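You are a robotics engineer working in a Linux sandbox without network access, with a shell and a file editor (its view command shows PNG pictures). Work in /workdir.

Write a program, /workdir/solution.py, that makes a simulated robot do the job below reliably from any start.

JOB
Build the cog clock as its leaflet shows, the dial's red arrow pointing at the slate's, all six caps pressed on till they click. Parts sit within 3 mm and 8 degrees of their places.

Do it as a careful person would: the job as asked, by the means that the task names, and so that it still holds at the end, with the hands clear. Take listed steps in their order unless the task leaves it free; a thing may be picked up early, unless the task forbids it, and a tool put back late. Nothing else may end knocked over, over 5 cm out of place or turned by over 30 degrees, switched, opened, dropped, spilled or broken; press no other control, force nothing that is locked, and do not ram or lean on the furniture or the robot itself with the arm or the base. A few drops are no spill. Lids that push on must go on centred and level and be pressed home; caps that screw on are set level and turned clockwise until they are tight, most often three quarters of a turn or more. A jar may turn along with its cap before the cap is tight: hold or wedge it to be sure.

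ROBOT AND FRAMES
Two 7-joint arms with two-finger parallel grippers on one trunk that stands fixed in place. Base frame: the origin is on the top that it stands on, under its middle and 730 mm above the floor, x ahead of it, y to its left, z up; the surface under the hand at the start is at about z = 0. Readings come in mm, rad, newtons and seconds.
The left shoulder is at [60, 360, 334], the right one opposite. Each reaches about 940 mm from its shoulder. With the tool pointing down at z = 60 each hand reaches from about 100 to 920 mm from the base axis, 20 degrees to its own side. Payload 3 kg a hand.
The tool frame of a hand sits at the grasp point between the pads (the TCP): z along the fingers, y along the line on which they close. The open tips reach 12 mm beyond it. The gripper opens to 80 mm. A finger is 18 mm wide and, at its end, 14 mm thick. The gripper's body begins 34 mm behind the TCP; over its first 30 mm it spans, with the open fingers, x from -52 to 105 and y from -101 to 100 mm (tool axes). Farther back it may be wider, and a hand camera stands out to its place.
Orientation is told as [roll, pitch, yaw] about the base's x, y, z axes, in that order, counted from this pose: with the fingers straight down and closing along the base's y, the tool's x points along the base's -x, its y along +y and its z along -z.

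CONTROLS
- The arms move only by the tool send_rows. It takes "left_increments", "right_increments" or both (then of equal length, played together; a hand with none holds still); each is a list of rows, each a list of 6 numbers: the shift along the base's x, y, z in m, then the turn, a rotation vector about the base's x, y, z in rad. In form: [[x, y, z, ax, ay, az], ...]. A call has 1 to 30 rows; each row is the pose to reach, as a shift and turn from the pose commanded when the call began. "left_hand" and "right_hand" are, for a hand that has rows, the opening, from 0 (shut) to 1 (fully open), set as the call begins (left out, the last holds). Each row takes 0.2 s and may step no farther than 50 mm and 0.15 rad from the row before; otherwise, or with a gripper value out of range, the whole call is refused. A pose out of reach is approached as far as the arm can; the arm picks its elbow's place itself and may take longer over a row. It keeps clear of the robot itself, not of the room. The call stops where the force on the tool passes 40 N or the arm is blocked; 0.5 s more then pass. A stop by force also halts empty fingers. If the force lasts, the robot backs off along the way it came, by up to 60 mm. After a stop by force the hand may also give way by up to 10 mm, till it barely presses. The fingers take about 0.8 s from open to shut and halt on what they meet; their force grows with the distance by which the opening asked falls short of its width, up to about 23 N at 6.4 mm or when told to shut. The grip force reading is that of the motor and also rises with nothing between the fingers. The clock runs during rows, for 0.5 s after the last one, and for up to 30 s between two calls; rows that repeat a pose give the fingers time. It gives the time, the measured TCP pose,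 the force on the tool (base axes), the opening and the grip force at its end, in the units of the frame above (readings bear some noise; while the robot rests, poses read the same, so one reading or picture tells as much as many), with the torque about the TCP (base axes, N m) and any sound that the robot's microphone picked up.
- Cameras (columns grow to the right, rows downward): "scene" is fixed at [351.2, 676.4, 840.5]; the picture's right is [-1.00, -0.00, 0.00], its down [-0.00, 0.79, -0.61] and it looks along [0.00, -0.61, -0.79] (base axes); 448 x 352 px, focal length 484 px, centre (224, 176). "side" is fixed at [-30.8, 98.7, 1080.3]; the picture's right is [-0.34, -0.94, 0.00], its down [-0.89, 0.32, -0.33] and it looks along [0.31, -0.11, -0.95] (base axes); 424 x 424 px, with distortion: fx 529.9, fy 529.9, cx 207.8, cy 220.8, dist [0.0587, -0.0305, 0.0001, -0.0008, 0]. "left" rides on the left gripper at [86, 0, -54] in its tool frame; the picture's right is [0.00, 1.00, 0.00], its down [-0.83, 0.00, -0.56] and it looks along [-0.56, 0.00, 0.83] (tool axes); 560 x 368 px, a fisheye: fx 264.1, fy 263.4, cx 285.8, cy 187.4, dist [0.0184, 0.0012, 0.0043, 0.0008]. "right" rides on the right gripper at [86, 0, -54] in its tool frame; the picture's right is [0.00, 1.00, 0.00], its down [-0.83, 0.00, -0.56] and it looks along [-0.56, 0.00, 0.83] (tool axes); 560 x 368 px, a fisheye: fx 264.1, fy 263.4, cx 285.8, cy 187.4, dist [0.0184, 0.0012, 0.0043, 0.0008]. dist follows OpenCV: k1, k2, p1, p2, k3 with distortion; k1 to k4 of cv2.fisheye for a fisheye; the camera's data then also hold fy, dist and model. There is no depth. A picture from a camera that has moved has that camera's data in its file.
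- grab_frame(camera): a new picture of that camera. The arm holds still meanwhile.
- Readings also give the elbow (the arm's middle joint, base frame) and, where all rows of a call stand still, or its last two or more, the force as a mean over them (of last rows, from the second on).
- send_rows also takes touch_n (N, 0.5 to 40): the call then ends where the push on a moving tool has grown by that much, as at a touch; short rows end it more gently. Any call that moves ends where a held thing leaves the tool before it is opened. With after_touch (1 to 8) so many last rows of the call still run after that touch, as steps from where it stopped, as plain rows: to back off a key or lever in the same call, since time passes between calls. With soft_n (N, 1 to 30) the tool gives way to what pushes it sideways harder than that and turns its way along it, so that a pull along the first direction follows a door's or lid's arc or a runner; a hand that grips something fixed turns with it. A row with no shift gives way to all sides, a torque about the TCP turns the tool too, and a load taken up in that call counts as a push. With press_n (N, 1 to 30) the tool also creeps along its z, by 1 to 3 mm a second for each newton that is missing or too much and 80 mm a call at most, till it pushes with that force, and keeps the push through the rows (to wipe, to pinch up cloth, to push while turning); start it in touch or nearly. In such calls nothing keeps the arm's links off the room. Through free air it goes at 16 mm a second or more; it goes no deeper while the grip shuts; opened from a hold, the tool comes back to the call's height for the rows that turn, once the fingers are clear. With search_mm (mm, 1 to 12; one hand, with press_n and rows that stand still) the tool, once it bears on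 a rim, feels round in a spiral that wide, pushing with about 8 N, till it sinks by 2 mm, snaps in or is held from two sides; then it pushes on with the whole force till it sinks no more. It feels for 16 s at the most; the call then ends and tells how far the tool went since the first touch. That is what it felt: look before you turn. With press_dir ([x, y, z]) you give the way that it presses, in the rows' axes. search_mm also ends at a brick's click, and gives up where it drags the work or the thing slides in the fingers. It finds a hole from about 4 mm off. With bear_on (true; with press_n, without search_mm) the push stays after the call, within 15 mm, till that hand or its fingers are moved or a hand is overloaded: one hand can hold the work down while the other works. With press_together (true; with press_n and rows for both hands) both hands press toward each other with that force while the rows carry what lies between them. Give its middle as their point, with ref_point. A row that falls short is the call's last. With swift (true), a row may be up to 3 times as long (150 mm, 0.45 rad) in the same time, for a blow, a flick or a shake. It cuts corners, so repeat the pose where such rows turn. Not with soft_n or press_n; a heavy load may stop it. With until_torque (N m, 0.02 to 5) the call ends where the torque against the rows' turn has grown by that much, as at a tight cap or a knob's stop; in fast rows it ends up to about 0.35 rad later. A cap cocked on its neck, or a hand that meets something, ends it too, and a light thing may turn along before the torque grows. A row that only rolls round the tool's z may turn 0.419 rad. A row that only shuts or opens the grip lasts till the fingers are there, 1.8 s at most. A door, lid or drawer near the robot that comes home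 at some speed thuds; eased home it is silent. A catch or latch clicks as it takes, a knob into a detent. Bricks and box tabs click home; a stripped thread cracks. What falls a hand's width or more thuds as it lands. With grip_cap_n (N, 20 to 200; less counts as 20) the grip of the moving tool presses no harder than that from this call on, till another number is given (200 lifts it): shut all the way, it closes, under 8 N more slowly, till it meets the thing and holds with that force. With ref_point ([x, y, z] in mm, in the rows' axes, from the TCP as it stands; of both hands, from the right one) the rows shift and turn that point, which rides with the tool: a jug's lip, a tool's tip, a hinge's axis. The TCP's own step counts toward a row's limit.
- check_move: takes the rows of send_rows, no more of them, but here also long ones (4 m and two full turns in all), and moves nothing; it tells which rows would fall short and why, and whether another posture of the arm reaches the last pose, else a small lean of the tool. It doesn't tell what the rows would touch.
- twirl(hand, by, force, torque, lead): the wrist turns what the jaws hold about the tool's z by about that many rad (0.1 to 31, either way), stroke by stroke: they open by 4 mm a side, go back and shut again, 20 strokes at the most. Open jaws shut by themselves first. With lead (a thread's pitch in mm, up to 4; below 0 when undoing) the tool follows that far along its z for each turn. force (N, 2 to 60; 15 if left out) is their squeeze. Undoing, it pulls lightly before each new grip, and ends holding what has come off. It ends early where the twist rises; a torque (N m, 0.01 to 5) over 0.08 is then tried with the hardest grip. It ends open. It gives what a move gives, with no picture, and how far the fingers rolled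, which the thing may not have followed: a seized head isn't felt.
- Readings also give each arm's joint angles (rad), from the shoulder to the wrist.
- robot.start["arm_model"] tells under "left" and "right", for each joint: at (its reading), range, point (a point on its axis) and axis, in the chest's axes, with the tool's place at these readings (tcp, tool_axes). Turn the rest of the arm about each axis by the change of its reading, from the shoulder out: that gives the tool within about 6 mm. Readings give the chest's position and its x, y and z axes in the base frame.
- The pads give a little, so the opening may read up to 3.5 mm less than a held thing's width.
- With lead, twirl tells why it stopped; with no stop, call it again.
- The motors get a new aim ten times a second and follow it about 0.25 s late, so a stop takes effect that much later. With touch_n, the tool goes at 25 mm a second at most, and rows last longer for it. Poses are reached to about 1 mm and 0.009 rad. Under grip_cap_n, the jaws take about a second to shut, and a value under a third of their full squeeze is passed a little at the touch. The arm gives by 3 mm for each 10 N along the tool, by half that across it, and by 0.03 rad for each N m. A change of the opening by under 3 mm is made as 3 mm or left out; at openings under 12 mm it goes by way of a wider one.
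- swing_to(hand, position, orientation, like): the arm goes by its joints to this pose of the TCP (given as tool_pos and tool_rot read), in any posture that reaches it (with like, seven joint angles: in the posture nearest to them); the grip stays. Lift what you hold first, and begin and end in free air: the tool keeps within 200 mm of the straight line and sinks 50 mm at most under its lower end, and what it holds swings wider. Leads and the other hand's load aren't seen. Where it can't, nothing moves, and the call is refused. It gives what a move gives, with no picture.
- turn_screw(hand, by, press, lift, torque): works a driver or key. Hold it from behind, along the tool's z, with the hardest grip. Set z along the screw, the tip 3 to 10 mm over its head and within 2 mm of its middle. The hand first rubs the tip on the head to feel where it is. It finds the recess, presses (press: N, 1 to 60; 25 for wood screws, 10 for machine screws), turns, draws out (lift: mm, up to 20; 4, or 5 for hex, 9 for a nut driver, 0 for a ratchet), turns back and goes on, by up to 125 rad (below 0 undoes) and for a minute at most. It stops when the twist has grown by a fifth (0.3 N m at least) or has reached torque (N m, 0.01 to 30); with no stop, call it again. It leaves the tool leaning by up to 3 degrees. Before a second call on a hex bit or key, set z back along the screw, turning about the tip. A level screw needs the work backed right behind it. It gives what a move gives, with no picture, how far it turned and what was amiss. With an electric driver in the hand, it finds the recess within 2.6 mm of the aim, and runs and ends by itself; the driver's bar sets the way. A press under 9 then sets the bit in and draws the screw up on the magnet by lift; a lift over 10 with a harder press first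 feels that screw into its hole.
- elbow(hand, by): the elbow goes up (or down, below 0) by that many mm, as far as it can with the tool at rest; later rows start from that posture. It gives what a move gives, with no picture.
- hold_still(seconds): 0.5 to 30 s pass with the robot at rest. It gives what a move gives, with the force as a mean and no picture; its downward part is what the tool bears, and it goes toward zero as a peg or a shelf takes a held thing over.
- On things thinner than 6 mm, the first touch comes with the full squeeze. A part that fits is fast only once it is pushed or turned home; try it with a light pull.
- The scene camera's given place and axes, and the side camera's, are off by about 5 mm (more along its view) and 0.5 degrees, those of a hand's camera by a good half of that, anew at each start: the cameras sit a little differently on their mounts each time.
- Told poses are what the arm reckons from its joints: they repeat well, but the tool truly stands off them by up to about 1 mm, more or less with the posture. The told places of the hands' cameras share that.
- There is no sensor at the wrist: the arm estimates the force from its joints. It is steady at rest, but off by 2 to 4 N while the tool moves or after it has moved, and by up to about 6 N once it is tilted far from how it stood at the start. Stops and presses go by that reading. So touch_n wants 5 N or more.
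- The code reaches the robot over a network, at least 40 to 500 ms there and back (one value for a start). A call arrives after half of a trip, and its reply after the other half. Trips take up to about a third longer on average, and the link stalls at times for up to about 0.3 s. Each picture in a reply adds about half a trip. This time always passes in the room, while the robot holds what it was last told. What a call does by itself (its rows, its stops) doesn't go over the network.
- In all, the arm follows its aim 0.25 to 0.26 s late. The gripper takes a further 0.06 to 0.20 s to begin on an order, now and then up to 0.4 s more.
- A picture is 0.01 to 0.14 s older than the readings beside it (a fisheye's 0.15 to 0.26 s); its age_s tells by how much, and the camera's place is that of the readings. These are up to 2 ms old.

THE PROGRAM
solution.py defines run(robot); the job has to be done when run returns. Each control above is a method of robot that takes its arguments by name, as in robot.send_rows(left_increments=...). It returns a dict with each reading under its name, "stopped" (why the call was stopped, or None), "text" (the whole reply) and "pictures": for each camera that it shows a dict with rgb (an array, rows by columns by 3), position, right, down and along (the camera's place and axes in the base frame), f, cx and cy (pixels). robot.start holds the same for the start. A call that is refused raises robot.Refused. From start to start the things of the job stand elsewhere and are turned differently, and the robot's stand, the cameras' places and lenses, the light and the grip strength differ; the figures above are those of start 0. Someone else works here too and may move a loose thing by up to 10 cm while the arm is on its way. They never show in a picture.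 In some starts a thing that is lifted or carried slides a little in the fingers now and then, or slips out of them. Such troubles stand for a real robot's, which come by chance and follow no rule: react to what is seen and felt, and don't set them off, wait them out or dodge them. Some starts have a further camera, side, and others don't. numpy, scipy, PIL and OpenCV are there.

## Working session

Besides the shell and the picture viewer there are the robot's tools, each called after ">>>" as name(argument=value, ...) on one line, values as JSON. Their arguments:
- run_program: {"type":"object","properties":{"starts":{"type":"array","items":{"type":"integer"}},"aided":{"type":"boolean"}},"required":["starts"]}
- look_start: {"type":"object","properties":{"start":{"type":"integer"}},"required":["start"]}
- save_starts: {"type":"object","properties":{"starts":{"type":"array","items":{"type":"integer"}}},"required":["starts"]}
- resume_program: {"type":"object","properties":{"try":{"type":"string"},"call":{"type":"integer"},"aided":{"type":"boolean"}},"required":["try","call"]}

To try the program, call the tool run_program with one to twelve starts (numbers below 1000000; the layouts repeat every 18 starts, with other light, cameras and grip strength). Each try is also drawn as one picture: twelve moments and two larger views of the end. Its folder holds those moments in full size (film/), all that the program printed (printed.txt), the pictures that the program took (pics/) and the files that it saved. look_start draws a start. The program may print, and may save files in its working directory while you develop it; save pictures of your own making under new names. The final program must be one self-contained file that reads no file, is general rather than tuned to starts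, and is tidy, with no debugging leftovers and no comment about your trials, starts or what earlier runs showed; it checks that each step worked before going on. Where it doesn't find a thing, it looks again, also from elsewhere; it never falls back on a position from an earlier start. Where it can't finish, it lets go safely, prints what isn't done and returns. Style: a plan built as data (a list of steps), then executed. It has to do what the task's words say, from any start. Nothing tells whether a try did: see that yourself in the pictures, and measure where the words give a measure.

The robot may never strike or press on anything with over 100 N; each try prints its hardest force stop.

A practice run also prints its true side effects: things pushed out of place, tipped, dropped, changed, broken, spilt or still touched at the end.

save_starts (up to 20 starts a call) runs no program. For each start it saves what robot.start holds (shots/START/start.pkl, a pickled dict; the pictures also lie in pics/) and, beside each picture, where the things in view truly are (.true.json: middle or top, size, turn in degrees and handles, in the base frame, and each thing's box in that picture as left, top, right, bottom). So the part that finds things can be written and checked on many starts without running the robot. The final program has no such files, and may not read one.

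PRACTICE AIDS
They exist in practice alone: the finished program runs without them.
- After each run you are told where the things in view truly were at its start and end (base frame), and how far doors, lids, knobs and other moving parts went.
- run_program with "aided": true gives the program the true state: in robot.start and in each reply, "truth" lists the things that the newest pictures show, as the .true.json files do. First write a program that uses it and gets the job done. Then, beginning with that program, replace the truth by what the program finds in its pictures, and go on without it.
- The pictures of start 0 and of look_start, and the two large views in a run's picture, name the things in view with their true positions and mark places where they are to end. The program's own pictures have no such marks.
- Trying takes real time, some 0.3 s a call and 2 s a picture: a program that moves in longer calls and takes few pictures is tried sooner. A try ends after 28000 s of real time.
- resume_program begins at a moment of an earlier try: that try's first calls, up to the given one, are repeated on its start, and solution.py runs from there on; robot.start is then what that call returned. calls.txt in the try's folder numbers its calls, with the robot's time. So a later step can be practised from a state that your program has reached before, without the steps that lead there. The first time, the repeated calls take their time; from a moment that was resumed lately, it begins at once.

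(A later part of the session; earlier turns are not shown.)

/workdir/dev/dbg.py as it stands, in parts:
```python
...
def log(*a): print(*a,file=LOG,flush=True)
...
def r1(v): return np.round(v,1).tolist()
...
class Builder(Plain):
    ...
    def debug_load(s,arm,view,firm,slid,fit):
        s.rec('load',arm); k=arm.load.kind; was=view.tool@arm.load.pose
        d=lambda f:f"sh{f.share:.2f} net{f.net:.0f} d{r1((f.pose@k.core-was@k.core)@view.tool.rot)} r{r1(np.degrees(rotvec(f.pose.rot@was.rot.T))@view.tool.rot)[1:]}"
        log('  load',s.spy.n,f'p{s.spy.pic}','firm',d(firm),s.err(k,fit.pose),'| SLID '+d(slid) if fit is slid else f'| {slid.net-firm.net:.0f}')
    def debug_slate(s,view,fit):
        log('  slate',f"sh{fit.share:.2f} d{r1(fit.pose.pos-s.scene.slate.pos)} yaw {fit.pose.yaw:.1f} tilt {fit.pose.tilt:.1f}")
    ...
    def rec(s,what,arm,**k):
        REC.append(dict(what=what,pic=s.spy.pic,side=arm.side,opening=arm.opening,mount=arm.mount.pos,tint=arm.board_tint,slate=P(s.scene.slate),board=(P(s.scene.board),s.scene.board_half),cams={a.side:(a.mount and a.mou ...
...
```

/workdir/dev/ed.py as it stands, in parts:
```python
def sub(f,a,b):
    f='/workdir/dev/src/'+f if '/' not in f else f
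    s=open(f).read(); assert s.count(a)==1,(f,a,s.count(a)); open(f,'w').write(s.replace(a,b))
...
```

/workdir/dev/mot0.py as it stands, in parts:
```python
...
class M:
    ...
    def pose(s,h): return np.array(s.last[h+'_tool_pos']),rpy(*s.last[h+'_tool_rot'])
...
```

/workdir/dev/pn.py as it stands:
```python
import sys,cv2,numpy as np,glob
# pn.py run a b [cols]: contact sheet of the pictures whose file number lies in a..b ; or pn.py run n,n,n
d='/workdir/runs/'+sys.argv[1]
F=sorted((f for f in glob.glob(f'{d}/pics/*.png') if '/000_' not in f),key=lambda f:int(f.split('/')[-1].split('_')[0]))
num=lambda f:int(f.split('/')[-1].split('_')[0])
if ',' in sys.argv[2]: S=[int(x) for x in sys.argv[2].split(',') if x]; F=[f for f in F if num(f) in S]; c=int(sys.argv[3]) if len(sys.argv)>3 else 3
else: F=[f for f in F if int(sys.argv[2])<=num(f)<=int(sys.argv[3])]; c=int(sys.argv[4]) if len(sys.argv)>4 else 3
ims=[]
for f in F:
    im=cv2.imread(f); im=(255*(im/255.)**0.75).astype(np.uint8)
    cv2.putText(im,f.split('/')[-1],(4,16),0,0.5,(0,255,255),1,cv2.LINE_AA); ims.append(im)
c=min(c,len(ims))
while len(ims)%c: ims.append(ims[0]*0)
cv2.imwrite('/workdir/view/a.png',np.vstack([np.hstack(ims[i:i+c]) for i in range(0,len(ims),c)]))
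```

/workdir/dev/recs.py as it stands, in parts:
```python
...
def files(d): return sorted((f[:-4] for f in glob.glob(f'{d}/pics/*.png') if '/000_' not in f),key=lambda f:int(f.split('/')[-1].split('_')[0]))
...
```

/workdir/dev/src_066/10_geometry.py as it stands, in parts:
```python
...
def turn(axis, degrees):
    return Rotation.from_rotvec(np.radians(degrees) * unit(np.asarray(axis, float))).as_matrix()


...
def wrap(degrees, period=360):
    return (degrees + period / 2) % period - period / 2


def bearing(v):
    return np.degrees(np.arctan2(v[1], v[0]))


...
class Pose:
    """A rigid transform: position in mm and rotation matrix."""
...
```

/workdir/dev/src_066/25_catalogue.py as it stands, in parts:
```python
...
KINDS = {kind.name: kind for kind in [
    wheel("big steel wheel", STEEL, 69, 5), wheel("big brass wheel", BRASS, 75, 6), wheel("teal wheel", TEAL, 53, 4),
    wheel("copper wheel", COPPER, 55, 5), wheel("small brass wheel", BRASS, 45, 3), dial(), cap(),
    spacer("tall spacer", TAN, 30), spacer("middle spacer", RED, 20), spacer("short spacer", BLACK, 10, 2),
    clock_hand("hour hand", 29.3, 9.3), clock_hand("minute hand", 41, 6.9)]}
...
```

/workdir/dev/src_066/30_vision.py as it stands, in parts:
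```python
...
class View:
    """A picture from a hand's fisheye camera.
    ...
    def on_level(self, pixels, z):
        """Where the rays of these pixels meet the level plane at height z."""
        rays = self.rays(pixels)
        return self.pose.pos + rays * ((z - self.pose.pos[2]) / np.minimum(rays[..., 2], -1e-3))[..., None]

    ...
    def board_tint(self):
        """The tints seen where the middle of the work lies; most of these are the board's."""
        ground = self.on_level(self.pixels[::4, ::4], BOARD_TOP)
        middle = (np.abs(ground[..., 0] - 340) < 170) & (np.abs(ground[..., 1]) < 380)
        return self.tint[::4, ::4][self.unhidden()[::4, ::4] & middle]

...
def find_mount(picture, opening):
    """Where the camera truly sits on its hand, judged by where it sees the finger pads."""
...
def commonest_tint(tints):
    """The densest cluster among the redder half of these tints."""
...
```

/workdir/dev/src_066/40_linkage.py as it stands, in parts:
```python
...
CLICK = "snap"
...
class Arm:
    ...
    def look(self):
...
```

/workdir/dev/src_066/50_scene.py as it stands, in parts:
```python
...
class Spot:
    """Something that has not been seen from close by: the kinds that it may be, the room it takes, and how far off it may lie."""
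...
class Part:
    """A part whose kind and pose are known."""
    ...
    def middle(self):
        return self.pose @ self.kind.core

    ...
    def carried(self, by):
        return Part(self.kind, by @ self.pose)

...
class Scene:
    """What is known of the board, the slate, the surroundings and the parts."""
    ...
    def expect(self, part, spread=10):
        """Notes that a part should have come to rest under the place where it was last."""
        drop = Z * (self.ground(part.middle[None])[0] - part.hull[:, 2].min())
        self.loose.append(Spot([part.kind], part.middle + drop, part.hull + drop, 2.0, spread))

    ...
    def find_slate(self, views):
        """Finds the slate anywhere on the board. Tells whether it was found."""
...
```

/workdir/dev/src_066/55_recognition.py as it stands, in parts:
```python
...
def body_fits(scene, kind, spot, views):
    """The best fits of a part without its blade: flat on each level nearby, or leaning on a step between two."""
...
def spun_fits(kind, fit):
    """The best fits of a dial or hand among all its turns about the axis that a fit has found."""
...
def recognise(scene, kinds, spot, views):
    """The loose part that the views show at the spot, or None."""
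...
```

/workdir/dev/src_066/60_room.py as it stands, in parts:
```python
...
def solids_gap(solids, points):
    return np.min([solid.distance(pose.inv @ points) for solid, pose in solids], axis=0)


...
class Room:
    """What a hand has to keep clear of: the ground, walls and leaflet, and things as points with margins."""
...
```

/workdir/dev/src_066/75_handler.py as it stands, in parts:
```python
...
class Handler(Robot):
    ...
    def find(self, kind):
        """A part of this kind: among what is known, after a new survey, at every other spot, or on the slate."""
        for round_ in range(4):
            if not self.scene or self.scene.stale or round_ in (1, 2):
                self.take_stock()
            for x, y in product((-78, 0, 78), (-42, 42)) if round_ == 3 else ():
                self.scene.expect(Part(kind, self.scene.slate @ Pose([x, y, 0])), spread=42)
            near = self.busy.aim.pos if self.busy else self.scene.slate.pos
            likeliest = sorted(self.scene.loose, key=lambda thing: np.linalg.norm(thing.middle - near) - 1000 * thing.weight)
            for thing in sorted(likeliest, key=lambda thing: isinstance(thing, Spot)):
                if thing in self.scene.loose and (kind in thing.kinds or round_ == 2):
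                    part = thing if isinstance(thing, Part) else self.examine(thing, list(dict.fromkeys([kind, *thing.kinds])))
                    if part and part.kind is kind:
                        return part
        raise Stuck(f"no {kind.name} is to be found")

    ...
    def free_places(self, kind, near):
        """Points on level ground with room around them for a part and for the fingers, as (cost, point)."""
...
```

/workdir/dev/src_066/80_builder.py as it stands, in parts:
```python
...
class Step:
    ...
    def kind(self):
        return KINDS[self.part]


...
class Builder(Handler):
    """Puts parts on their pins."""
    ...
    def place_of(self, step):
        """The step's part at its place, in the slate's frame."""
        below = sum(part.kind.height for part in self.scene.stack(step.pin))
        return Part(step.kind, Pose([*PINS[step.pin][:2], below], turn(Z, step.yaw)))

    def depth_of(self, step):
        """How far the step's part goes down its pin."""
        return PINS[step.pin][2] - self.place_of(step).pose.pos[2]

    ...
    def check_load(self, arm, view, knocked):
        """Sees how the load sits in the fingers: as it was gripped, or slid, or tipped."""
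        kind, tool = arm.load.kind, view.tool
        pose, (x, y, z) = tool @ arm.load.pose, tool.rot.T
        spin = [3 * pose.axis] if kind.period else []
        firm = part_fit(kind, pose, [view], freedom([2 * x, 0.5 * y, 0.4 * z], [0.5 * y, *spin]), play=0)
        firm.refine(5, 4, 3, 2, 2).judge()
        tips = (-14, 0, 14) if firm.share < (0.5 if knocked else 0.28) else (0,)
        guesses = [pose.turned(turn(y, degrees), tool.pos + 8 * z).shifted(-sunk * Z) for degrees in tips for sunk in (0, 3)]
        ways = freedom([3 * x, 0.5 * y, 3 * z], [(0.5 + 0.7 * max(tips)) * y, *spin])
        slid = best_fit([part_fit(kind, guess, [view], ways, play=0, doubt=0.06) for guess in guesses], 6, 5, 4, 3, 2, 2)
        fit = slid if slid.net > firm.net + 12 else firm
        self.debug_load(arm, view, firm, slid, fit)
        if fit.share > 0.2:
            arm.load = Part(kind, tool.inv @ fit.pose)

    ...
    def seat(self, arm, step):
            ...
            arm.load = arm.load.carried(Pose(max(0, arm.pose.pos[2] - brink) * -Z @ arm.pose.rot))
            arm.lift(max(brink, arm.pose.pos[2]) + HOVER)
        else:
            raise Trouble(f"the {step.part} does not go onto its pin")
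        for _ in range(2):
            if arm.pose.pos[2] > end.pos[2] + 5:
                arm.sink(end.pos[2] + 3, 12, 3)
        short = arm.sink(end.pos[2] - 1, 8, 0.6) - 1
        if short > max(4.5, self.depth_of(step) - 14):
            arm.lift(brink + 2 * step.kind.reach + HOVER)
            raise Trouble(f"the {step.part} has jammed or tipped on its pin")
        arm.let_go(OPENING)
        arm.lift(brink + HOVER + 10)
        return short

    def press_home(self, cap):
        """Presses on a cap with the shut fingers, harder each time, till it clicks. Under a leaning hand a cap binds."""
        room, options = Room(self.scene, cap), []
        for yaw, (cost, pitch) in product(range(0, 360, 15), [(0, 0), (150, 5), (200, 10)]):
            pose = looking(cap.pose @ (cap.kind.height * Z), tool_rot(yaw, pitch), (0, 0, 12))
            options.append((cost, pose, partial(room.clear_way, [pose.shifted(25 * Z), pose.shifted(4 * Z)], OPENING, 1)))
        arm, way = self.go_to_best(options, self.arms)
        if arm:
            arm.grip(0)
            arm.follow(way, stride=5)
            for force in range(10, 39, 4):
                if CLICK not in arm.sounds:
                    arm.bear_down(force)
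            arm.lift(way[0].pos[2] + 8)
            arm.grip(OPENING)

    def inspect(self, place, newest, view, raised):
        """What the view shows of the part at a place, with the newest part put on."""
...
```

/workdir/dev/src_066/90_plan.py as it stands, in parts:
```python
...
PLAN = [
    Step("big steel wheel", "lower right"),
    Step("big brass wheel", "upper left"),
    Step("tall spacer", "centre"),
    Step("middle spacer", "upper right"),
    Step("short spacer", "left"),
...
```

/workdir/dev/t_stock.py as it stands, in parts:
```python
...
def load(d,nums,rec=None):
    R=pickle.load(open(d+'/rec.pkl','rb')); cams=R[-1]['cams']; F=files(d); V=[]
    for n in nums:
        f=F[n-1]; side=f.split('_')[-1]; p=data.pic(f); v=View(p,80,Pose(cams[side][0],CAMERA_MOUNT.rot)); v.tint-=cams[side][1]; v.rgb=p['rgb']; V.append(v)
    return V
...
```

```bash
cd /workdir; cat dev/src/30_vision.py; sed -n '/^class Kind/,$p' dev/src/25_catalogue.py
```

```text
# ---------------------------------------------------------------- pictures

CAMERA_MOUNT = Pose([86, 0, -54], np.c_[Y, [-0.8268, 0, -0.5625], [-0.5625, 0, 0.8268]])
PAD_CORNERS = np.array([[10.7, 8.2, 6.85], [10.1, 8.4, -6.95], [-5.6, 6.95, -7.65]])


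def mirrored_boxes(low, high, opening):
    """A box on one finger, given from the pad's face outward, and its twin on the other finger."""
    low, high = np.add(low, Y * opening / 2), np.add(high, Y * opening / 2)
    return [(low, high), (np.array([low[0], -high[1], low[2]]), np.array([high[0], -low[1], high[2]]))]


def finger_boxes(opening):
    pieces = [([-9, 0, -6], [9, 14, 12]), ([-9, 5, -14], [9, 21, -6]),
              ([-10, 9, -22], [10, 26, -14]), ([-10.5, 3, -34], [10.5, 26.5, -22])]
    return [box for low, high in pieces for box in mirrored_boxes(low, high, opening)]


BODY_BOXES = [(np.array(low), np.array(high)) for low, high in [
    ([-19, -101, -46], [19, 101, -34]), ([-32, -104, -105], [32, 104, -46]), ([-52, -23, -88], [-28, 23, -45]),
    ([20, -15, -105], [105, 15, -61]), ([78, -15, -82], [97, 15, -50]), ([-46, -46, -210], [46, 46, -105])]]


def sample(image, pixels, kind=cv2.INTER_LINEAR):
    pixels = np.ascontiguousarray(pixels, np.float32)
    grid = pixels if pixels.ndim == 3 else pixels[:, None]
    values = cv2.remap(image, grid, None, kind, borderMode=cv2.BORDER_REPLICATE)
    return values if pixels.ndim == 3 else values[:, 0]


class View:
    """A picture from a hand's fisheye camera.

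    The mount is the camera's true place on the tool. Colours are kept as tint (log of red and of blue over
    green), which shadows hardly change, and as light (log of brightness).
    """

    def __init__(self, picture, opening, mount=CAMERA_MOUNT):
        axes = np.array([picture["right"], picture["down"], picture["along"]], float).T
        self.tool = Pose(picture["position"], Rotation.from_matrix(axes).as_matrix()) @ CAMERA_MOUNT.inv
        self.pose = self.tool @ mount
        self.opening, self.mask = opening, None
        self.focal = np.array([picture["f"], picture["fy"]])
        self.centre = np.array([picture["cx"], picture["cy"]])
        self.lens = np.r_[picture["dist"][::-1], 1]
        rgb = np.asarray(picture["rgb"], np.float32)
        self.size = np.array(rgb.shape[1::-1])
        logs = np.log(cv2.GaussianBlur(rgb, (0, 0), 0.7) + 4)
        self.tint = np.dstack([logs[..., 0] - logs[..., 1], logs[..., 2] - logs[..., 1]])
        self.light = logs.mean(axis=2)
        self.slopes = self.colour_slopes(rgb)
        self.blockers = [(Solid.box(*box), self.tool) for box in finger_boxes(opening) + BODY_BOXES[:1]]

    @staticmethod
    def colour_slopes(rgb):
        """Gradients of brightness and of two colour contrasts, relative to the brightness around."""
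        around = cv2.GaussianBlur(rgb, (0, 0), 6.0) + 14
        smooth = cv2.GaussianBlur(rgb, (0, 0), 0.6)
        mix = np.array([[1 / 3, 1 / 3, 1 / 3], [2, -2, 0], [0, -1.4, 1.4]], np.float32)
        return [(cv2.Scharr(smooth, -1, dx, 1 - dx, scale=1 / 32) / around) @ mix.T for dx in (1, 0)]

    def project(self, points):
        q = (np.asarray(points, float) - self.pose.pos) @ self.pose.rot
        r = np.hypot(q[..., 0], q[..., 1]) + 1e-9
        theta = np.arctan2(r, q[..., 2])
        return self.centre + self.focal * q[..., :2] * (theta * np.polyval(self.lens, theta ** 2) / r)[..., None]

    def rays(self, pixels):
        xy = (np.asarray(pixels, float) - self.centre) / self.focal
        bent = np.linalg.norm(xy, axis=-1) + 1e-9
        theta = bent
        for _ in range(6):
            theta = bent / np.polyval(self.lens, theta ** 2)
        return np.concatenate([xy * (np.sin(theta) / bent)[..., None], np.cos(theta)[..., None]], -1) @ self.pose.rot.T

    def on_level(self, pixels, z):
        """Where the rays of these pixels meet the level plane at height z."""
        rays = self.rays(pixels)
        return self.pose.pos + rays * ((z - self.pose.pos[2]) / np.minimum(rays[..., 2], -1e-3))[..., None]

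    @property
    def pixels(self):
        return np.dstack(np.meshgrid(np.arange(self.size[0]), np.arange(self.size[1])))

    def scale(self, point):
        """Pixels to the millimetre at a point."""
        return self.focal[0] / np.linalg.norm(point - self.pose.pos)

    def unhidden(self):
        """The pixels that show the top and not the robot."""
        if self.mask is None:
            coarse = self.pixels[2::4, 2::4]
            seen = self.sees(self.on_level(coarse.reshape(-1, 2), 2), ROBOT_BLOCKERS).reshape(coarse.shape[:2])
            self.mask = cv2.resize(cv2.erode(np.uint8(seen), np.ones((3, 3))), self.size) > 0
        return self.mask

    def board_tint(self):
        """The tints seen where the middle of the work lies; most of these are the board's."""
        ground = self.on_level(self.pixels[::4, ::4], BOARD_TOP)
        middle = (np.abs(ground[..., 0] - 340) < 170) & (np.abs(ground[..., 1]) < 380)
        return self.tint[::4, ::4][self.unhidden()[::4, ::4] & middle]

    def in_frame(self, pixels, border=4):
        inside = np.all((pixels > border) & (pixels < self.size - 1 - border), axis=-1)
        return inside & (np.linalg.norm((pixels - self.centre) / self.focal, axis=-1) < 1.02)

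    def sees(self, points, blockers=()):
        seen = self.in_frame(self.project(points))
        for solid, pose in [*self.blockers, *blockers]:
            back = pose.inv
            seen[seen] = ~solid.hides(back @ points[seen], back @ self.pose.pos)
        return seen


# ---------------------------------------------------------------- fitting a shape to pictures


class Trace:
    """The edges of a shape at a pose that one view should show."""

    STEP = 0.5

    def __init__(self, shape, pose, view, blockers, colour=None):
        eye = pose.inv @ view.pose.pos
        to_eye = unit(eye - shape.points)
        facing_a, facing_b = (shape.face_a * to_eye).sum(1), (shape.face_b * to_eye).sum(1)
        paint = shape.style >= Shape.PAINT
        outline = ((facing_a > 0) != (facing_b > 0)) & ~paint
        crease = (shape.style == Shape.CREASE) & (np.minimum(facing_a, facing_b) > 0.1)
        keep = np.flatnonzero(outline | crease | (paint & (facing_a > 0.2)))
        for solid in shape.solids:
            keep = keep[~solid.hides(shape.points[keep], eye)]
        keep = keep[view.sees(pose @ shape.points[keep], blockers)]
        self.view, self.colour, self.count = view, colour, len(keep)
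        self.style, self.outline, self.paint = shape.style[keep], outline[keep], paint[keep]
        self.firm = self.outline | self.paint
        across = unit(np.cross(to_eye[keep], shape.along[keep]))
        outward = shape.face_b[keep] + shape.face_a[keep] * ~self.paint[:, None]
        self.across = (across * np.where((across * outward).sum(1) < 0, -1, 1)[:, None]) @ pose.rot.T
        self.points = pose @ shape.points[keep]
        self.pixels = view.project(self.points)
        normal = view.project(self.points + self.across) - self.pixels
        self.scale, self.normal = np.linalg.norm(normal, axis=1), unit(normal)[:, None]
        self.length = np.linalg.norm(view.project(self.points + shape.along[keep] @ pose.rot.T) - self.pixels, axis=1)

    def evidence(self, shifts, kind=cv2.INTER_CUBIC):
        """For each piece of edge and each shift in pixels: the strength of a like edge there, and the belief in it."""
        places, normal = self.pixels[:, None] + shifts, self.normal
        gx, gy = (sample(slope, places, kind) for slope in self.view.slopes)
        over, beside = gx * normal[..., :1] + gy * normal[..., 1:], gy * normal[..., :1] - gx * normal[..., 1:]
        strength = np.maximum(np.linalg.norm(over, axis=2) - 0.6 * np.linalg.norm(beside, axis=2), 0)
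        strength[self.paint[:, None] & (over[..., 0] > 0)] = 0
        for style, sign in (Shape.LIGHT_LINE, 1), (Shape.DARK_LINE, -1):
            rows = self.style == style
            if rows.any():
                flanks = [sum(sample(slope, (places + 1.5 * side * normal)[rows], kind)[..., 0] * normal[rows, :, i]
                              for i, slope in enumerate(self.view.slopes)) * -side * sign for side in (-1, 1)]
                strength[rows] = np.sqrt(np.maximum(flanks, 0).prod(axis=0))
        belief = strength ** 2 / (strength ** 2 + 0.04 ** 2)
        if self.colour:
            own = 0.15 + 0.85 * self.colour.likeness(sample(self.view.tint, places - 1.5 * normal))
            if self.colour.dark:
                own = own * np.where(over[..., 0] > 0, 1, 0.3)
            belief[self.outline] *= own[self.outline]
        return strength, belief

    def matches(self, reach):
        """For each piece of edge: how many pixels off its best match within the reach lies, and the trust in that match."""
        offsets = np.arange(-reach, reach + 0.01, self.STEP)
        s, belief = self.evidence(offsets[:, None] * self.normal)
        peak = (s[:, 1:-1] >= s[:, :-2]) & (s[:, 1:-1] > s[:, 2:])
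        merit = peak * belief[:, 1:-1] * np.exp(-0.5 * (offsets[1:-1] / (0.6 * reach)) ** 2)
        rows, best = np.arange(self.count), (merit * s[:, 1:-1] ** 0.3).argmax(axis=1) + 1
        before, top, after = s[rows, best - 1], s[rows, best], s[rows, best + 1]
        fine = np.clip(0.5 * (after - before) / (2 * top - before - after + 1e-9), -0.5, 0.5)
        return offsets[best] + self.STEP * fine, belief[rows, best] * (merit.max(axis=1) > 0)

    def net(self, match, doubt):
        """The length of edge found, less a toll on the length sought that the doubt adds to."""
        weight, toll = self.length * np.where(self.firm, 1, 0.6), np.where(self.firm, 0.4, 0.25) + doubt
        return weight @ match - weight @ toll


def freedom(shifts=(), turns=()):
    """The ways in which a fit may move a pose: each vector's length is the likely shift in mm or turn in degrees."""
    return np.transpose([np.r_[v, 0, 0, 0] for v in shifts] + [np.r_[0, 0, 0, np.radians(v)] for v in turns])


FREE = freedom(5 * np.eye(3), 15 * np.eye(3))
FLAT = freedom([5 * X, 5 * Y], [30 * Z])


class Fit:
    """A shape that is moved, within its freedom, till its edges lie on edges in the views.

    Each view may stand off its told place by the play. Net tells how well the views bear the pose out,
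    share is the part of the outline that was found, and firmness tells how well they fix each of the ways.
    """

    def __init__(self, shape, pose, views, ways=FREE, blockers=(), colour=None, play=0.0, doubt=0.0):
        self.shape, self.pose, self.views, self.ways = shape, pose, views, ways
        self.blockers, self.colour, self.play, self.doubt = blockers, colour, play, doubt
        self.moved = np.zeros(ways.shape[1] + 3 * len(views))
        self.net, self.share, self.firmness = 0.0, 0.0, np.zeros(ways.shape[1])

    def traces(self):
        nudges = self.play * self.moved[self.ways.shape[1]:].reshape(-1, 3)
        traces = [Trace(self.shape, self.pose.shifted(nudge), view, self.blockers, self.colour)
                  for view, nudge in zip(self.views, nudges)]
        return {i: trace for i, trace in enumerate(traces) if trace.count}

    def seek(self, radius):
        """Slides the shape level, by up to the radius in mm, to where the views show most of its edges."""
        steps = np.arange(-radius, radius + 1.0)
        shifts = np.array([(x, y, 0) for x, y in product(steps, steps)])
        score = np.zeros((len(steps), len(steps)), np.float32)
        for trace in self.traces().values():
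            middle = trace.points.mean(axis=0)
            _, belief = trace.evidence(trace.view.project(middle + shifts) - trace.view.project(middle), cv2.INTER_LINEAR)
            own = np.float32(trace.net(belief, self.doubt)).reshape(score.shape)
            score += 0.3 * own + 0.7 * cv2.dilate(own, None)
        self.pose, self.net = self.pose.shifted(shifts[score.argmax()]), score.max()
        return self

    def refine(self, *reaches):
        """One round for each reach, the distance in pixels within which edges are sought."""
        for reach in reaches:
            traces, pivot = self.traces(), self.pose @ self.shape.points.mean(axis=0)
            if not traces:
                break
            slope = np.vstack([t.scale[:, None] * np.c_[np.c_[t.across, np.cross(t.points - pivot, t.across)] @ self.ways,
                               np.kron(np.eye(len(self.views))[i], self.play * t.across)] for i, t in traces.items()])
            offset, trust = np.hstack([trace.matches(reach) for trace in traces.values()])
            trust = trust * np.hstack([t.length * np.where(t.firm, 1, 0.4) for t in traces.values()]) / 8
            step = np.zeros_like(self.moved)
            for width in (reach, reach / 2, reach / 4):
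                weight = trust / (1 + ((offset - slope @ step) / width) ** 2)
                stiffness = np.eye(len(step)) + slope.T @ (slope * weight[:, None])
                step = np.linalg.solve(stiffness, slope.T @ (weight * offset) - self.moved)
            self.moved, self.firmness = self.moved + step, np.diag(stiffness)[:self.ways.shape[1]]
            change = self.ways @ step[:self.ways.shape[1]]
            self.pose = self.pose.turned(Rotation.from_rotvec(change[3:]).as_matrix(), pivot).shifted(change[:3])
        return self

    def judge(self, slack=0.8):
        net = found = sought = 0.0
        for trace in self.traces().values():
            offset, trust = trace.matches(max(2.5, 2 * slack))
            match = trust * np.exp(-0.5 * (offset / slack) ** 2)
            net += trace.net(match, self.doubt)
            found += trace.length[trace.firm] @ match[trace.firm]
            sought += trace.length[trace.firm].sum()
        self.net, self.share = net, found / (sought + 5)
        return self


def best(fits, count):
    return sorted(fits, key=lambda fit: -fit.net)[:count]


def best_fit(fits, *reaches):
    return best((fit.refine(*reaches).judge() for fit in fits), 1)[0]


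def pad_shape(opening):
    """The edges of the dark finger pads that stand out in the hand's own pictures."""
    shape = Shape(1.0)
    for side in (-1, 1):
        tip, heel, far = (PAD_CORNERS + Y * opening / 2) * [1, side, 1]
        inward = -side * Y
        shape.edge(heel + Z, tip - Z, X, inward, Shape.PAINT)
        shape.edge(heel + 1.3 * inward - X, far + X, -Z, inward, Shape.PAINT)
        shape.edge(tip + inward, tip + 6 * inward, X, -Z, Shape.PAINT)
        shape.edge(far + inward, far + 5 * inward, -Z, X, Shape.PAINT)
    return shape


def find_mount(picture, opening):
    """Where the camera truly sits on its hand, judged by where it sees the finger pads."""
    view, pads = View(picture, opening), pad_shape(opening)
    view.blockers = []
    guesses = [view.tool @ Pose(CAMERA_MOUNT.rot @ offset) for offset in product((-4, 0, 4), (-4, 0, 4), (-4, 4))]
    fit = best_fit([Fit(pads, guess, [view], freedom(20 * np.eye(3))) for guess in guesses], 8, 6, 4, 3, 2, 2)
    return CAMERA_MOUNT.shifted(-(view.tool.inv @ fit.pose).pos)


def commonest_tint(tints):
    """The densest cluster among the redder half of these tints."""
    centre = np.median(tints[tints[:, 0] > np.median(tints[:, 0])], axis=0)
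    for _ in range(5):
        centre = tints[np.linalg.norm(tints - centre, axis=1) < 0.05].mean(axis=0)
    return centre


class Kind:
    """A sort of part. Its frame lies in the middle of its foot, with z along the bore."""
    name: str
    family: str
    colour: Colour
    shape: Shape
    hull: np.ndarray
    height: float
    hub: float
    period: float
    count: int = 1

    @property
    def core(self):
        return Z * self.height / 2

    @property
    def faces(self):
        """The colours that it may show from above; the dial has a brass back."""
        return [self.colour] + [BRASS] * (self.family == "dial")

    @property
    def tinged(self):
        """The kind as it may look on a pin, where the parts around cast their colours on it."""
        return replace(self, colour=replace(self.colour, margin=0.3))

    @cached_property
    def reach(self):
        return np.linalg.norm(self.hull[:, :2], axis=1).max()

    @property
    def brim(self):
        """The points of the hull that stand out from the hub."""
        return self.hull[np.linalg.norm(self.hull[:, :2], axis=1) > self.hub + 0.5]


def drum(radius, low, high, spacing=3.0):
    """Points on the side of a cylinder."""
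    ring = circle(radius, max(16, round(2 * np.pi * radius / spacing)))
    return np.vstack([np.c_[ring, [z] * len(ring)] for z in np.linspace(low, high, round((high - low) / spacing) + 1)])


def disc(radius):
    return np.vstack([drum(r, 0, DISC) for r in np.arange(radius, 9, -4)])


def hub(radius, height):
    return Shape().prism(circle(radius), 0, height).paint(circle(BORE, 12), height).paint(circle(BORE, 12), 0, -Z)


def wheel(name, colour, diameter, spokes):
    shape, rim, pitch = hub(8, 12), diameter / 2 - 7.5, 2 * np.pi / spokes
    for k in range(spokes):
        arc = np.linspace((k + 1) * pitch - np.arcsin(2 / rim), k * pitch + np.arcsin(2 / rim), round(rim * pitch / 4))
        t, r = np.r_[(k + 0.5) * pitch, arc], np.r_[2 / np.sin(pitch / 2), [rim] * len(arc)]
        shape.prism(np.c_[r * np.cos(t), r * np.sin(t)], 0, DISC, convex=False)
    return Kind(name, "wheel", colour, shape, np.vstack([drum(8, 0, 12), disc(diameter / 2)]), 12, 8, 360 / spokes)


def dial():
    shape = hub(8, 12).prism(circle(44, 48), 0, DISC).paint(circle(40, 48), DISC, style=Shape.DARK_LINE)
    shape.paint([(-5.8, 13.2), (5.8, 13.2), (0, 24.5)], DISC)
    return Kind("dial", "dial", CREAM, shape, np.vstack([drum(8, 0, 12), disc(44)]), 12, 8, 360)


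def spacer(name, colour, height, count=1):
    return Kind(name, "spacer", colour, hub(7.9, height), drum(8, 0, height), height, 8, 0, count)


def cap():
    shape = Shape().stack(circle(8.05), [(1, 0), (1, 7.5), (0.93, 9.2), (0.72, 10.7), (0.41, 11.6), (0.05, 12)])
    return Kind("cap", "cap", PEARL, shape.paint(circle(BORE, 12), 0, -Z), drum(8, 0, 12), 12, 8, 0, 6)


def clock_hand(name, length, width):
    blade = np.array([(-1.6, 5), (1.6, 5), (width / 2, 0.67 * length), (0, length), (-width / 2, 0.67 * length)])
    shape = hub(7.5, 9).prism(blade, 0, BLADE)
    rim = np.vstack([np.linspace(a, b, 9) for a, b in zip(blade[1:], np.roll(blade, -1, axis=0)[1:])])
    hull = np.vstack([drum(7.5, 0, 9), *(np.c_[rim, [z] * len(rim)] for z in (0, BLADE))])
    return Kind(name, "hand", BLACK, shape, hull, 9, 7.5, 360)


KINDS = {kind.name: kind for kind in [
    wheel("big steel wheel", STEEL, 69, 5), wheel("big brass wheel", BRASS, 75, 6), wheel("teal wheel", TEAL, 53, 4),
    wheel("copper wheel", COPPER, 55, 5), wheel("small brass wheel", BRASS, 45, 3), dial(), cap(),
    spacer("tall spacer", TAN, 30), spacer("middle spacer", RED, 20), spacer("short spacer", BLACK, 10, 2),
    clock_hand("hour hand", 29.3, 9.3), clock_hand("minute hand", 41, 6.9)]}
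DISCS = [kind for kind in KINDS.values() if kind.family in ("wheel", "dial")]
SMALL = [kind for kind in KINDS.values() if kind not in DISCS]

# The slate's pins: x, y and height in the slate's frame, whose y points along the red arrow.
PINS = {"centre": (0, 0, 68), "lower right": (62, -34, 20), "upper left": (-64, 30, 20),
        "right": (78, 17, 30), "left": (-76, -24, 30), "upper right": (50, 52, 40)}


def rounded(half, radius):
    corner = circle(radius, 16)
    return np.vstack([corner[np.arange(4 * k, 4 * k + 5) % 16] + (np.array(half) - radius) * sign
                      for k, sign in enumerate([(1, 1), (-1, 1), (-1, -1), (1, -1)])])


def slate_shape():
    border, arrow = rounded((111.1, 78.15), 9), [(-8.5, 62.3), (0, 77.5), (8.5, 62.3)]
    shape = Shape(3.0).paint(border, 0, style=Shape.LIGHT_LINE).paint(arrow, 0)
    for x, y, height in PINS.values():
        for u in circle(2.5, 16):
            faces = [turn(Z, half) @ [*unit(u), 0] for half in (-11.25, 11.25)]
            shape.edge([x + u[0], y + u[1], 3], [x + u[0], y + u[1], height - 5], *faces, Shape.SMOOTH)
    return shape


SLATE = slate_shape()
```

```bash
cd /workdir; cat > dev/plain.py <<'EOF'
from recs import *
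class Run:
    """state of a run of the final build, from its pictures"""
    def __init__(s,name):
        s.d='/workdir/runs/'+name; s.F=files(s.d); s.cam={}; V=[]
        for side,n in(('left',4),('right',5)):
            P=[data.pic(f) for f in s.F if f.endswith(side)][:n]; m=find_mount(P[0],80); own=[View(p,80,m) for p in P]
            t=commonest_tint(np.vstack([v.board_tint() for v in own])); s.cam[side]=m,t
            for v in own: v.tint-=t
            V+=own
        s.scene=Scene(V); s.scene.find_slate(V)
    def view(s,n,opening=80):
        f=[f for f in s.F if int(f.split('/')[-1].split('_')[0])==n][0]; p=data.pic(f); m,t=s.cam[f.split('_')[-1]]
        v=View(p,opening,m); v.tint-=t; v.rgb=p['rgb']; return v
    def builder(s,steps):
        b=Builder.__new__(Builder); b.scene=s.scene; s.scene.seated=[]
        for st in steps: s.scene.seated.append(b.place_of(st))
        b.debug_slate=lambda *a:0; b.debug_confirm=lambda k,v,seen,f:print('   ',k.name,f'sh{f.share:.2f} d{np.round(f.pose.pos-seen.pos,1)} dyaw {wrap(f.pose.yaw-seen.yaw):.1f} f{f.firmness[-1]:.0f}')
        b.debug_load=lambda a,v,f,g,h:print('    load firm',round(f.share,2),round(f.net),'slid',round(g.share,2),round(g.net),'tilt',round(g.pose.tilt))
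        return b
EOF
cat > dev/t_a.py <<'EOF'
from plain import *
R=Run('066_start1428'); sc=R.scene; print(sc.slate.pos,sc.slate.yaw)
sc.slate=Pose([417,-116,24],turn(Z,1))
b=R.builder(PLAN[:16])
dial=[p for p in sc.seated if p.kind.name=='dial'][0]
for n,o in((1066,27),(1089,16),(1100,27),(1127,27),(1140,80),(1144,80),(1210,27),(1253,27)):
    print(n,b.inspect(dial,dial,R.view(n,o),0))
sc.slate=Pose([417,-116,24],turn(Z,1))
k=KINDS['minute hand']
for a,c in((1443,1450),(1457,1465),(1468,1475),(1478,1485),(1492,1499),(1503,1510),(1513,1520),(1429,1436)):
    V=[R.view(a),R.view(c)]; print(a,c,[np.round(v.on_level(np.array([286,187.]),60)).tolist() for v in V])
EOF
cd dev; python t_a.py; cd ..; python dev/pn.py 066_start1428 1429 1520 4; python - <<'EOF'
import cv2
im=cv2.imread('/workdir/view/a.png'); cv2.imwrite('/workdir/view/a.png',cv2.resize(im,None,fx=0.7,fy=0.7,interpolation=cv2.INTER_AREA))
EOF
```

```text
[ 413.92558687 -117.35132209   24.        ] 0.49075366493851735
    dial sh0.70 d[ 0.  -0.3  0.1] dyaw 0.8 f37
1066 Finding(clear=np.True_, share=np.float64(0.6999383794730949), high=np.float64(0.11335859140130111), turned=np.float64(0.8024052525195202))
    dial sh0.79 d[-0.1 -0.2 -0.3] dyaw 1.0 f63
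1089 Finding(clear=np.True_, share=np.float64(0.7906873379161684), high=np.float64(-0.33446409457566517), turned=np.float64(1.0236252868701001))
    dial sh0.82 d[-0.1 -0.1 -0.2] dyaw 1.2 f55
1100 Finding(clear=np.True_, share=np.float64(0.8241205361747955), high=np.float64(-0.18776754854260247), turned=np.float64(1.2278401415484268))
    dial sh0.69 d[-0.3 -0.  -0. ] dyaw -8.9 f64
1127 Finding(clear=np.True_, share=np.float64(0.6886248066510424), high=np.float64(-0.00287558641013419), turned=np.float64(-8.8885722127566))
    dial sh0.75 d[-0.1  0.1 -0.5] dyaw -10.6 f50
1140 Finding(clear=np.True_, share=np.float64(0.7492918367478641), high=np.float64(-0.528208419906484), turned=np.float64(-10.62172238855743))
    dial sh0.69 d[-0.2  0.2 -0.2] dyaw -11.0 f64
1144 Finding(clear=np.True_, share=np.float64(0.6910739505707246), high=np.float64(-0.24980959209970877), turned=np.float64(-10.960976417478122))
    dial sh0.70 d[0.4 0.2 1.1] dyaw -0.1 f51
1210 Finding(clear=np.True_, share=np.float64(0.7005297009894466), high=np.float64(1.0695064202428455), turned=np.float64(-0.1221681423451173))
    dial sh0.70 d[ 0.1  0.2 -0.4] dyaw -1.0 f55
1253 Finding(clear=np.True_, share=np.float64(0.7014394551210379), high=np.float64(-0.38075853947667326), turned=np.float64(-0.9829331404880861))
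1443 1450 [[519.0, -462.0, 60.0], [493.0, -482.0, 60.0]]
1457 1465 [[481.0, -163.0, 60.0], [510.0, -171.0, 60.0]]
1468 1475 [[417.0, -159.0, 60.0], [423.0, -156.0, 60.0]]
1478 1485 [[340.0, -160.0, 60.0], [389.0, -197.0, 60.0]]
1492 1499 [[488.0, -69.0, 60.0], [507.0, -70.0, 60.0]]
1503 1510 [[418.0, -79.0, 60.0], [423.0, -76.0, 60.0]]
1513 1520 [[341.0, -72.0, 60.0], [349.0, -92.0, 60.0]]
1429 1436 [[508.0, -198.0, 60.0], [494.0, -279.0, 60.0]]
```

View /workdir/view/a.png

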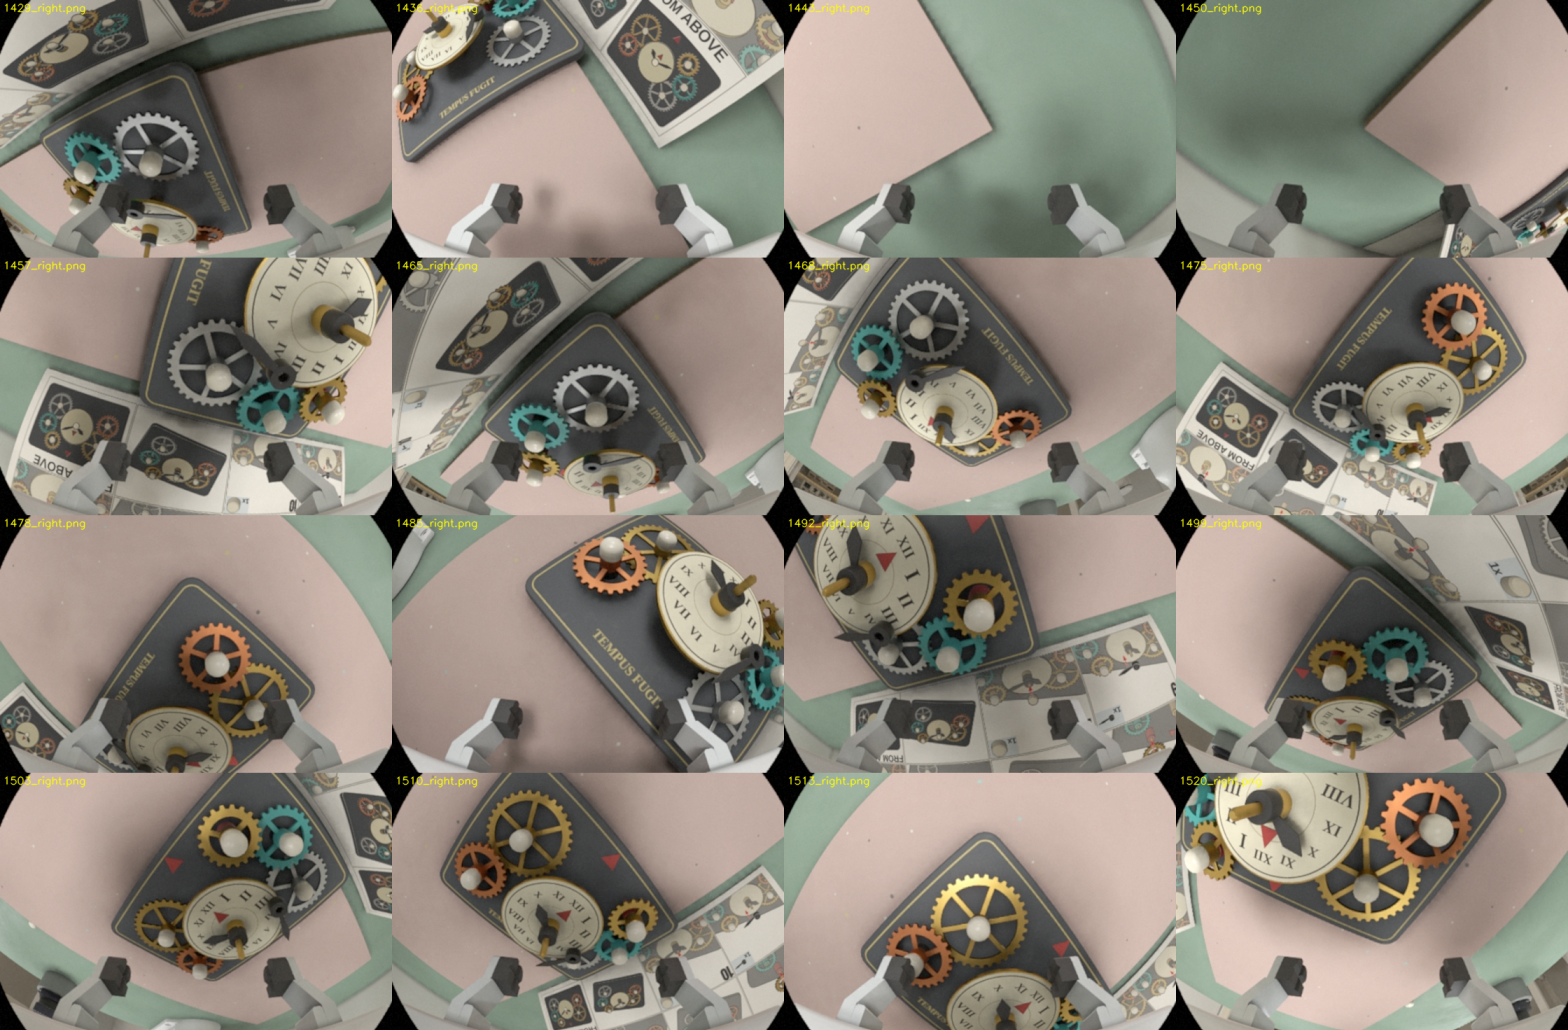

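```bash
cd /workdir; cat > dev/t_a.py <<'EOF'
from plain import *
import time
R=Run('066_start1428'); sc=R.scene
sc.slate=Pose([417,-116,24],turn(Z,1))
b=R.builder(PLAN[:16])
k=KINDS['minute hand']
for (a,c),(x,y) in zip(((1457,1465),(1468,1475),(1492,1499),(1503,1510)),((78,-42),(0,-42),(78,42),(0,42))):
    V=[R.view(a),R.view(c)]; sc.loose=[]; sc.expect(Part(k,sc.slate@Pose([x,y,0])),spread=42); spot=sc.loose[0]
    t=time.time(); fits=body_fits(sc,k,spot,V); print(a,c,spot.middle.round(),[(np.round(f.pose@k.core).tolist(),round(f.net),round(f.share,2),round(f.pose.tilt)) for f in fits],round(time.time()-t))
    p=recognise(sc,[k],spot,V); print('  ->',p and (p.middle.round(),p.pose.tilt))
    spot=Spot([k],np.array([457,-122,63.]),spot.hull,1,10)
    fits=body_fits(sc,k,spot,V); print('  near',[(np.round(f.pose@k.core).tolist(),round(f.net),round(f.share,2),round(f.pose.tilt)) for f in fits])
    sp=[s for f in fits[:2] for s in spun_fits(k,f)]; print('  spun',[(np.round(f.pose@k.core).tolist(),round(f.net),round(f.share,2),round(f.pose.tilt),round(f.pose.yaw)) for f in sp])
    p=recognise(sc,[k],spot,V); print('  ->',p and (p.middle.round(),p.pose.tilt))
EOF
cd dev; python t_a.py
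```

```text
1457 1465 [ 496. -157.   32.] [([493.0, -131.0, 20.0], 11, np.float64(0.6), 90), ([499.0, -142.0, 22.0], 10, np.float64(0.42), 109), ([493.0, -131.0, 20.0], 9, np.float64(0.58), 90), ([493.0, -130.0, 20.0], 8, np.float64(0.59), 82)] 16
  -> None
  near [([456.0, -125.0, 62.0], 52, np.float64(0.51), 0), ([460.0, -119.0, 55.0], -15, np.float64(0.33), 90), ([463.0, -114.0, 48.0], -17, np.float64(0.31), 132), ([461.0, -118.0, 52.0], -18, np.float64(0.26), 0)]
  spun [([456.0, -125.0, 62.0], 157, np.float64(0.58), 180, 21), ([456.0, -125.0, 62.0], 156, np.float64(0.58), 180, 21), ([456.0, -125.0, 62.0], 15, np.float64(0.37), 180, 24), ([460.0, -119.0, 55.0], -16, np.float64(0.32), 90, 68), ([460.0, -119.0, 55.0], -16, np.float64(0.32), 90, 32), ([460.0, -119.0, 55.0], -15, np.float64(0.33), 90, 19)]
  -> (array([ 456., -125.,   62.]), np.float64(179.99988540334746))
1468 1475 [ 418. -158.   62.] [([457.0, -126.0, 62.0], 38, np.float64(0.49), 0), ([390.0, -191.0, 20.0], 16, np.float64(0.57), 90), ([388.0, -191.0, 20.0], 13, np.float64(0.54), 90), ([433.0, -187.0, 20.0], 12, np.float64(0.43), 116)] 11
  -> (array([ 457., -126.,   62.]), np.float64(179.99988540334746))
  near [([457.0, -126.0, 62.0], 40, np.float64(0.5), 0), ([454.0, -120.0, 54.0], 13, np.float64(0.48), 10), ([454.0, -111.0, 44.0], -1, np.float64(0.34), 15), ([448.0, -130.0, 33.0], -2, np.float64(0.29), 133)]
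  spun [([457.0, -126.0, 62.0], 64, np.float64(0.46), 180, 21), ([457.0, -126.0, 62.0], -27, np.float64(0.33), 0, 180), ([457.0, -126.0, 62.0], -9, np.float64(0.35), 0, 173), ([454.0, -119.0, 54.0], -51, np.float64(0.3), 170, 64), ([454.0, -119.0, 54.0], -50, np.float64(0.28), 9, -128), ([454.0, -119.0, 54.0], -41, np.float64(0.31), 11, -158)]
  -> (array([ 457., -126.,   62.]), np.float64(179.9998854065279))
1492 1499 [494. -73.  42.] [([498.0, -114.0, 22.0], -16, np.float64(0.16), 110), ([459.0, -39.0, 20.0], -20, np.float64(0.16), 90), ([531.0, -111.0, 22.0], -22, np.float64(0.17), 120), ([534.0, -59.0, 20.0], -23, np.float64(0.2), 90)] 16
  -> None
  near [([455.0, -126.0, 62.0], 8, np.float64(0.37), 0), ([450.0, -130.0, 33.0], -12, np.float64(0.25), 118), ([467.0, -133.0, 32.0], -23, np.float64(0.2), 90), ([465.0, -131.0, 45.0], -25, np.float64(0.19), 90)]
  spun [([455.0, -126.0, 62.0], 45, np.float64(0.44), 180, 20), ([455.0, -126.0, 62.0], -44, np.float64(0.28), 0, -126), ([455.0, -126.0, 62.0], -43, np.float64(0.29), 0, -128), ([450.0, -130.0, 33.0], -8, np.float64(0.32), 117, -172), ([450.0, -130.0, 33.0], -11, np.float64(0.28), 64, 57), ([450.0, -130.0, 33.0], -11, np.float64(0.28), 64, 69)]
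  -> (array([ 455., -126.,   62.]), np.float64(179.99988540334746))
1503 1510 [416. -74.  62.] [([413.0, -39.0, 19.0], 7, np.float64(0.38), 61), ([416.0, -40.0, 18.0], 3, np.float64(0.28), 130), ([377.0, -88.0, 20.0], -1, np.float64(0.3), 47), ([377.0, -87.0, 19.0], -4, np.float64(0.3), 31)] 14
  -> None
  near [([456.0, -126.0, 62.0], 36, np.float64(0.49), 0), ([453.0, -118.0, 32.0], -2, np.float64(0.32), 90), ([455.0, -113.0, 45.0], -5, np.float64(0.3), 90), ([455.0, -121.0, 35.0], -6, np.float64(0.29), 90)]
  spun [([456.0, -126.0, 62.0], 74, np.float64(0.52), 180, 21), ([456.0, -126.0, 62.0], 74, np.float64(0.52), 180, 21), ([456.0, -126.0, 62.0], 12, np.float64(0.38), 0, 179), ([453.0, -119.0, 32.0], -48, np.float64(0.14), 90, -60), ([453.0, -118.0, 32.0], -18, np.float64(0.2), 90, -24), ([453.0, -118.0, 32.0], -4, np.float64(0.3), 90, 123)]
  -> (array([ 456., -126.,   62.]), np.float64(179.99988540334746))
```

```bash
cd /workdir/dev && cat > e1.py <<'EOF'
from ed import *
sub('80_builder.py','''        tips = (-14, 0, 14) if firm.share < (0.5 if knocked else 0.28) else (0,)
''','''        most = (42 if firm.share < 0.5 else 0) if knocked else (14 if firm.share < 0.28 else 0)
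        tips = range(-most, most + 1, 14)
''')
sub('80_builder.py','''[(0.5 + 0.7 * max(tips)) * y, *spin])''','''[(10 if most else 0.5) * y, *spin])''')
sub('80_builder.py','''        if short > max(4.5, self.depth_of(step) - 14):
''','''        if CLICK not in arm.sounds:
            self.debug_bottom(arm, short)
            self.check_load(arm, arm.look(), knocked=True)
        if short > max(4.5, self.depth_of(step) - 14) or arm.load.carried(arm.pose).pose.tilt > 15:
''')
sub('75_handler.py','''            for x, y in product((-78, 0, 78), (-42, 42)) if round_ == 3 else ():
                self.scene.expect(Part(kind, self.scene.slate @ Pose([x, y, 0])), spread=42)''',
'''            for x, y in product((-84, -28, 28, 84), (-56, 0, 56)) if round_ == 3 else ():
                self.scene.expect(Part(kind, self.scene.slate @ Pose([x, y, 0])), spread=34)''')
EOF
python e1.py && rm e1.py
python - <<'EOF'
s=open('/workdir/dev/dbg.py').read()
s=s.replace('''    def debug_slate(s,view,fit):''','''    def debug_bottom(s,arm,short): log('  bottom',s.spy.n,r1(short)); s.bottom=True
    def debug_slate(s,view,fit):''')
s=s.replace('''        s.rec('load',arm); k=''','''        s.rec('bottom' if getattr(s,'bottom',0) else 'load',arm); s.bottom=False; k=''')
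open('/workdir/dev/dbg.py','w').write(s)
EOF
cat > t_a.py <<'EOF'
from plain import *
R=Run('066_start1485'); sc=R.scene
print(sc.board.pos,sc.board_half,sc.board.yaw,sc.table_low,sc.table_high,sc.leaflet.pos,sc.leaflet_span)
sc.slate=Pose([317,1,24],turn(Z,-90))
b=R.builder(PLAN[:17]); k=KINDS['cap']
room=Room(sc)
for near in ([317,1,150],[400,-200,230],[462,-490,60]):
    print([(round(c,1),p.round().tolist(),round(float(solids_gap(room.solids,p)))) for c,p in b.free_places(k,np.array(near))[:12]])
for n in (2231,2254,2295,2328,2361): v=R.view(n); print(n,v.tool.pos.round(),round(180-v.tool.tilt),round(bearing(-v.tool.rot[:,0])))
EOF
python t_a.py
```

```text
[306.74501057   1.28865059  12.        ] [164.76962211 370.14392223] -0.09959013238326937 [-424. -592.] [380. 590.] [5.00744718e+02 9.51444672e-01 3.55271368e-15] (np.float64(-208.0), np.float64(209.0))
[(np.float64(4.8), [363.0, 189.0, 12.0], 122), (np.float64(4.8), [362.0, -191.0, 12.0], 122), (np.float64(4.9), [383.0, 189.0, 12.0], 105), (np.float64(4.9), [382.0, -191.0, 12.0], 105), (np.float64(5.0), [403.0, 189.0, 12.0], 87), (np.float64(5.0), [402.0, -191.0, 12.0], 87), (np.float64(5.1), [363.0, 209.0, 12.0], 122), (np.float64(5.1), [362.0, -211.0, 12.0], 122), (np.float64(5.2), [383.0, 209.0, 12.0], 105), (np.float64(5.2), [382.0, -211.0, 12.0], 105), (np.float64(5.3), [403.0, 209.0, 12.0], 87), (np.float64(5.3), [402.0, -211.0, 12.0], 87)]
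[(np.float64(4.4), [402.0, -191.0, 12.0], 87), (np.float64(4.4), [402.0, -211.0, 12.0], 87), (np.float64(4.4), [382.0, -191.0, 12.0], 105), (np.float64(4.4), [382.0, -211.0, 12.0], 105), (np.float64(4.4), [402.0, -231.0, 12.0], 87), (np.float64(4.4), [382.0, -231.0, 12.0], 105), (np.float64(4.4), [362.0, -191.0, 12.0], 122), (np.float64(4.4), [362.0, -211.0, 12.0], 122), (np.float64(4.5), [402.0, -251.0, 12.0], 87), (np.float64(4.5), [382.0, -251.0, 12.0], 105), (np.float64(4.6), [402.0, -271.0, 12.0], 87), (np.float64(4.6), [382.0, -271.0, 12.0], 105)]
[(np.float64(1.2), [462.0, -491.0, 0.0], 100), (np.float64(1.3), [462.0, -471.0, 0.0], 120), (np.float64(1.3), [482.0, -491.0, 0.0], 100), (np.float64(1.3), [442.0, -491.0, 0.0], 100), (np.float64(1.3), [462.0, -511.0, 0.0], 80), (np.float64(1.3), [482.0, -471.0, 0.0], 120), (np.float64(1.3), [442.0, -471.0, 0.0], 120), (np.float64(1.3), [482.0, -511.0, 0.0], 80), (np.float64(1.3), [442.0, -511.0, 0.0], 80), (np.float64(1.4), [462.0, -451.0, 0.0], 140), (np.float64(1.4), [422.0, -491.0, 0.0], 100), (np.float64(1.5), [462.0, -531.0, 0.0], 60)]
2231 [ 182. -281.   48.] 56 33
2254 [ 392. -288.   58.] 12 14
2295 [ 492. -449.   46.] 12 179
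2328 [ 514. -430.   42.] 30 135
2361 [ 465. -447.   45.] 30 88
```

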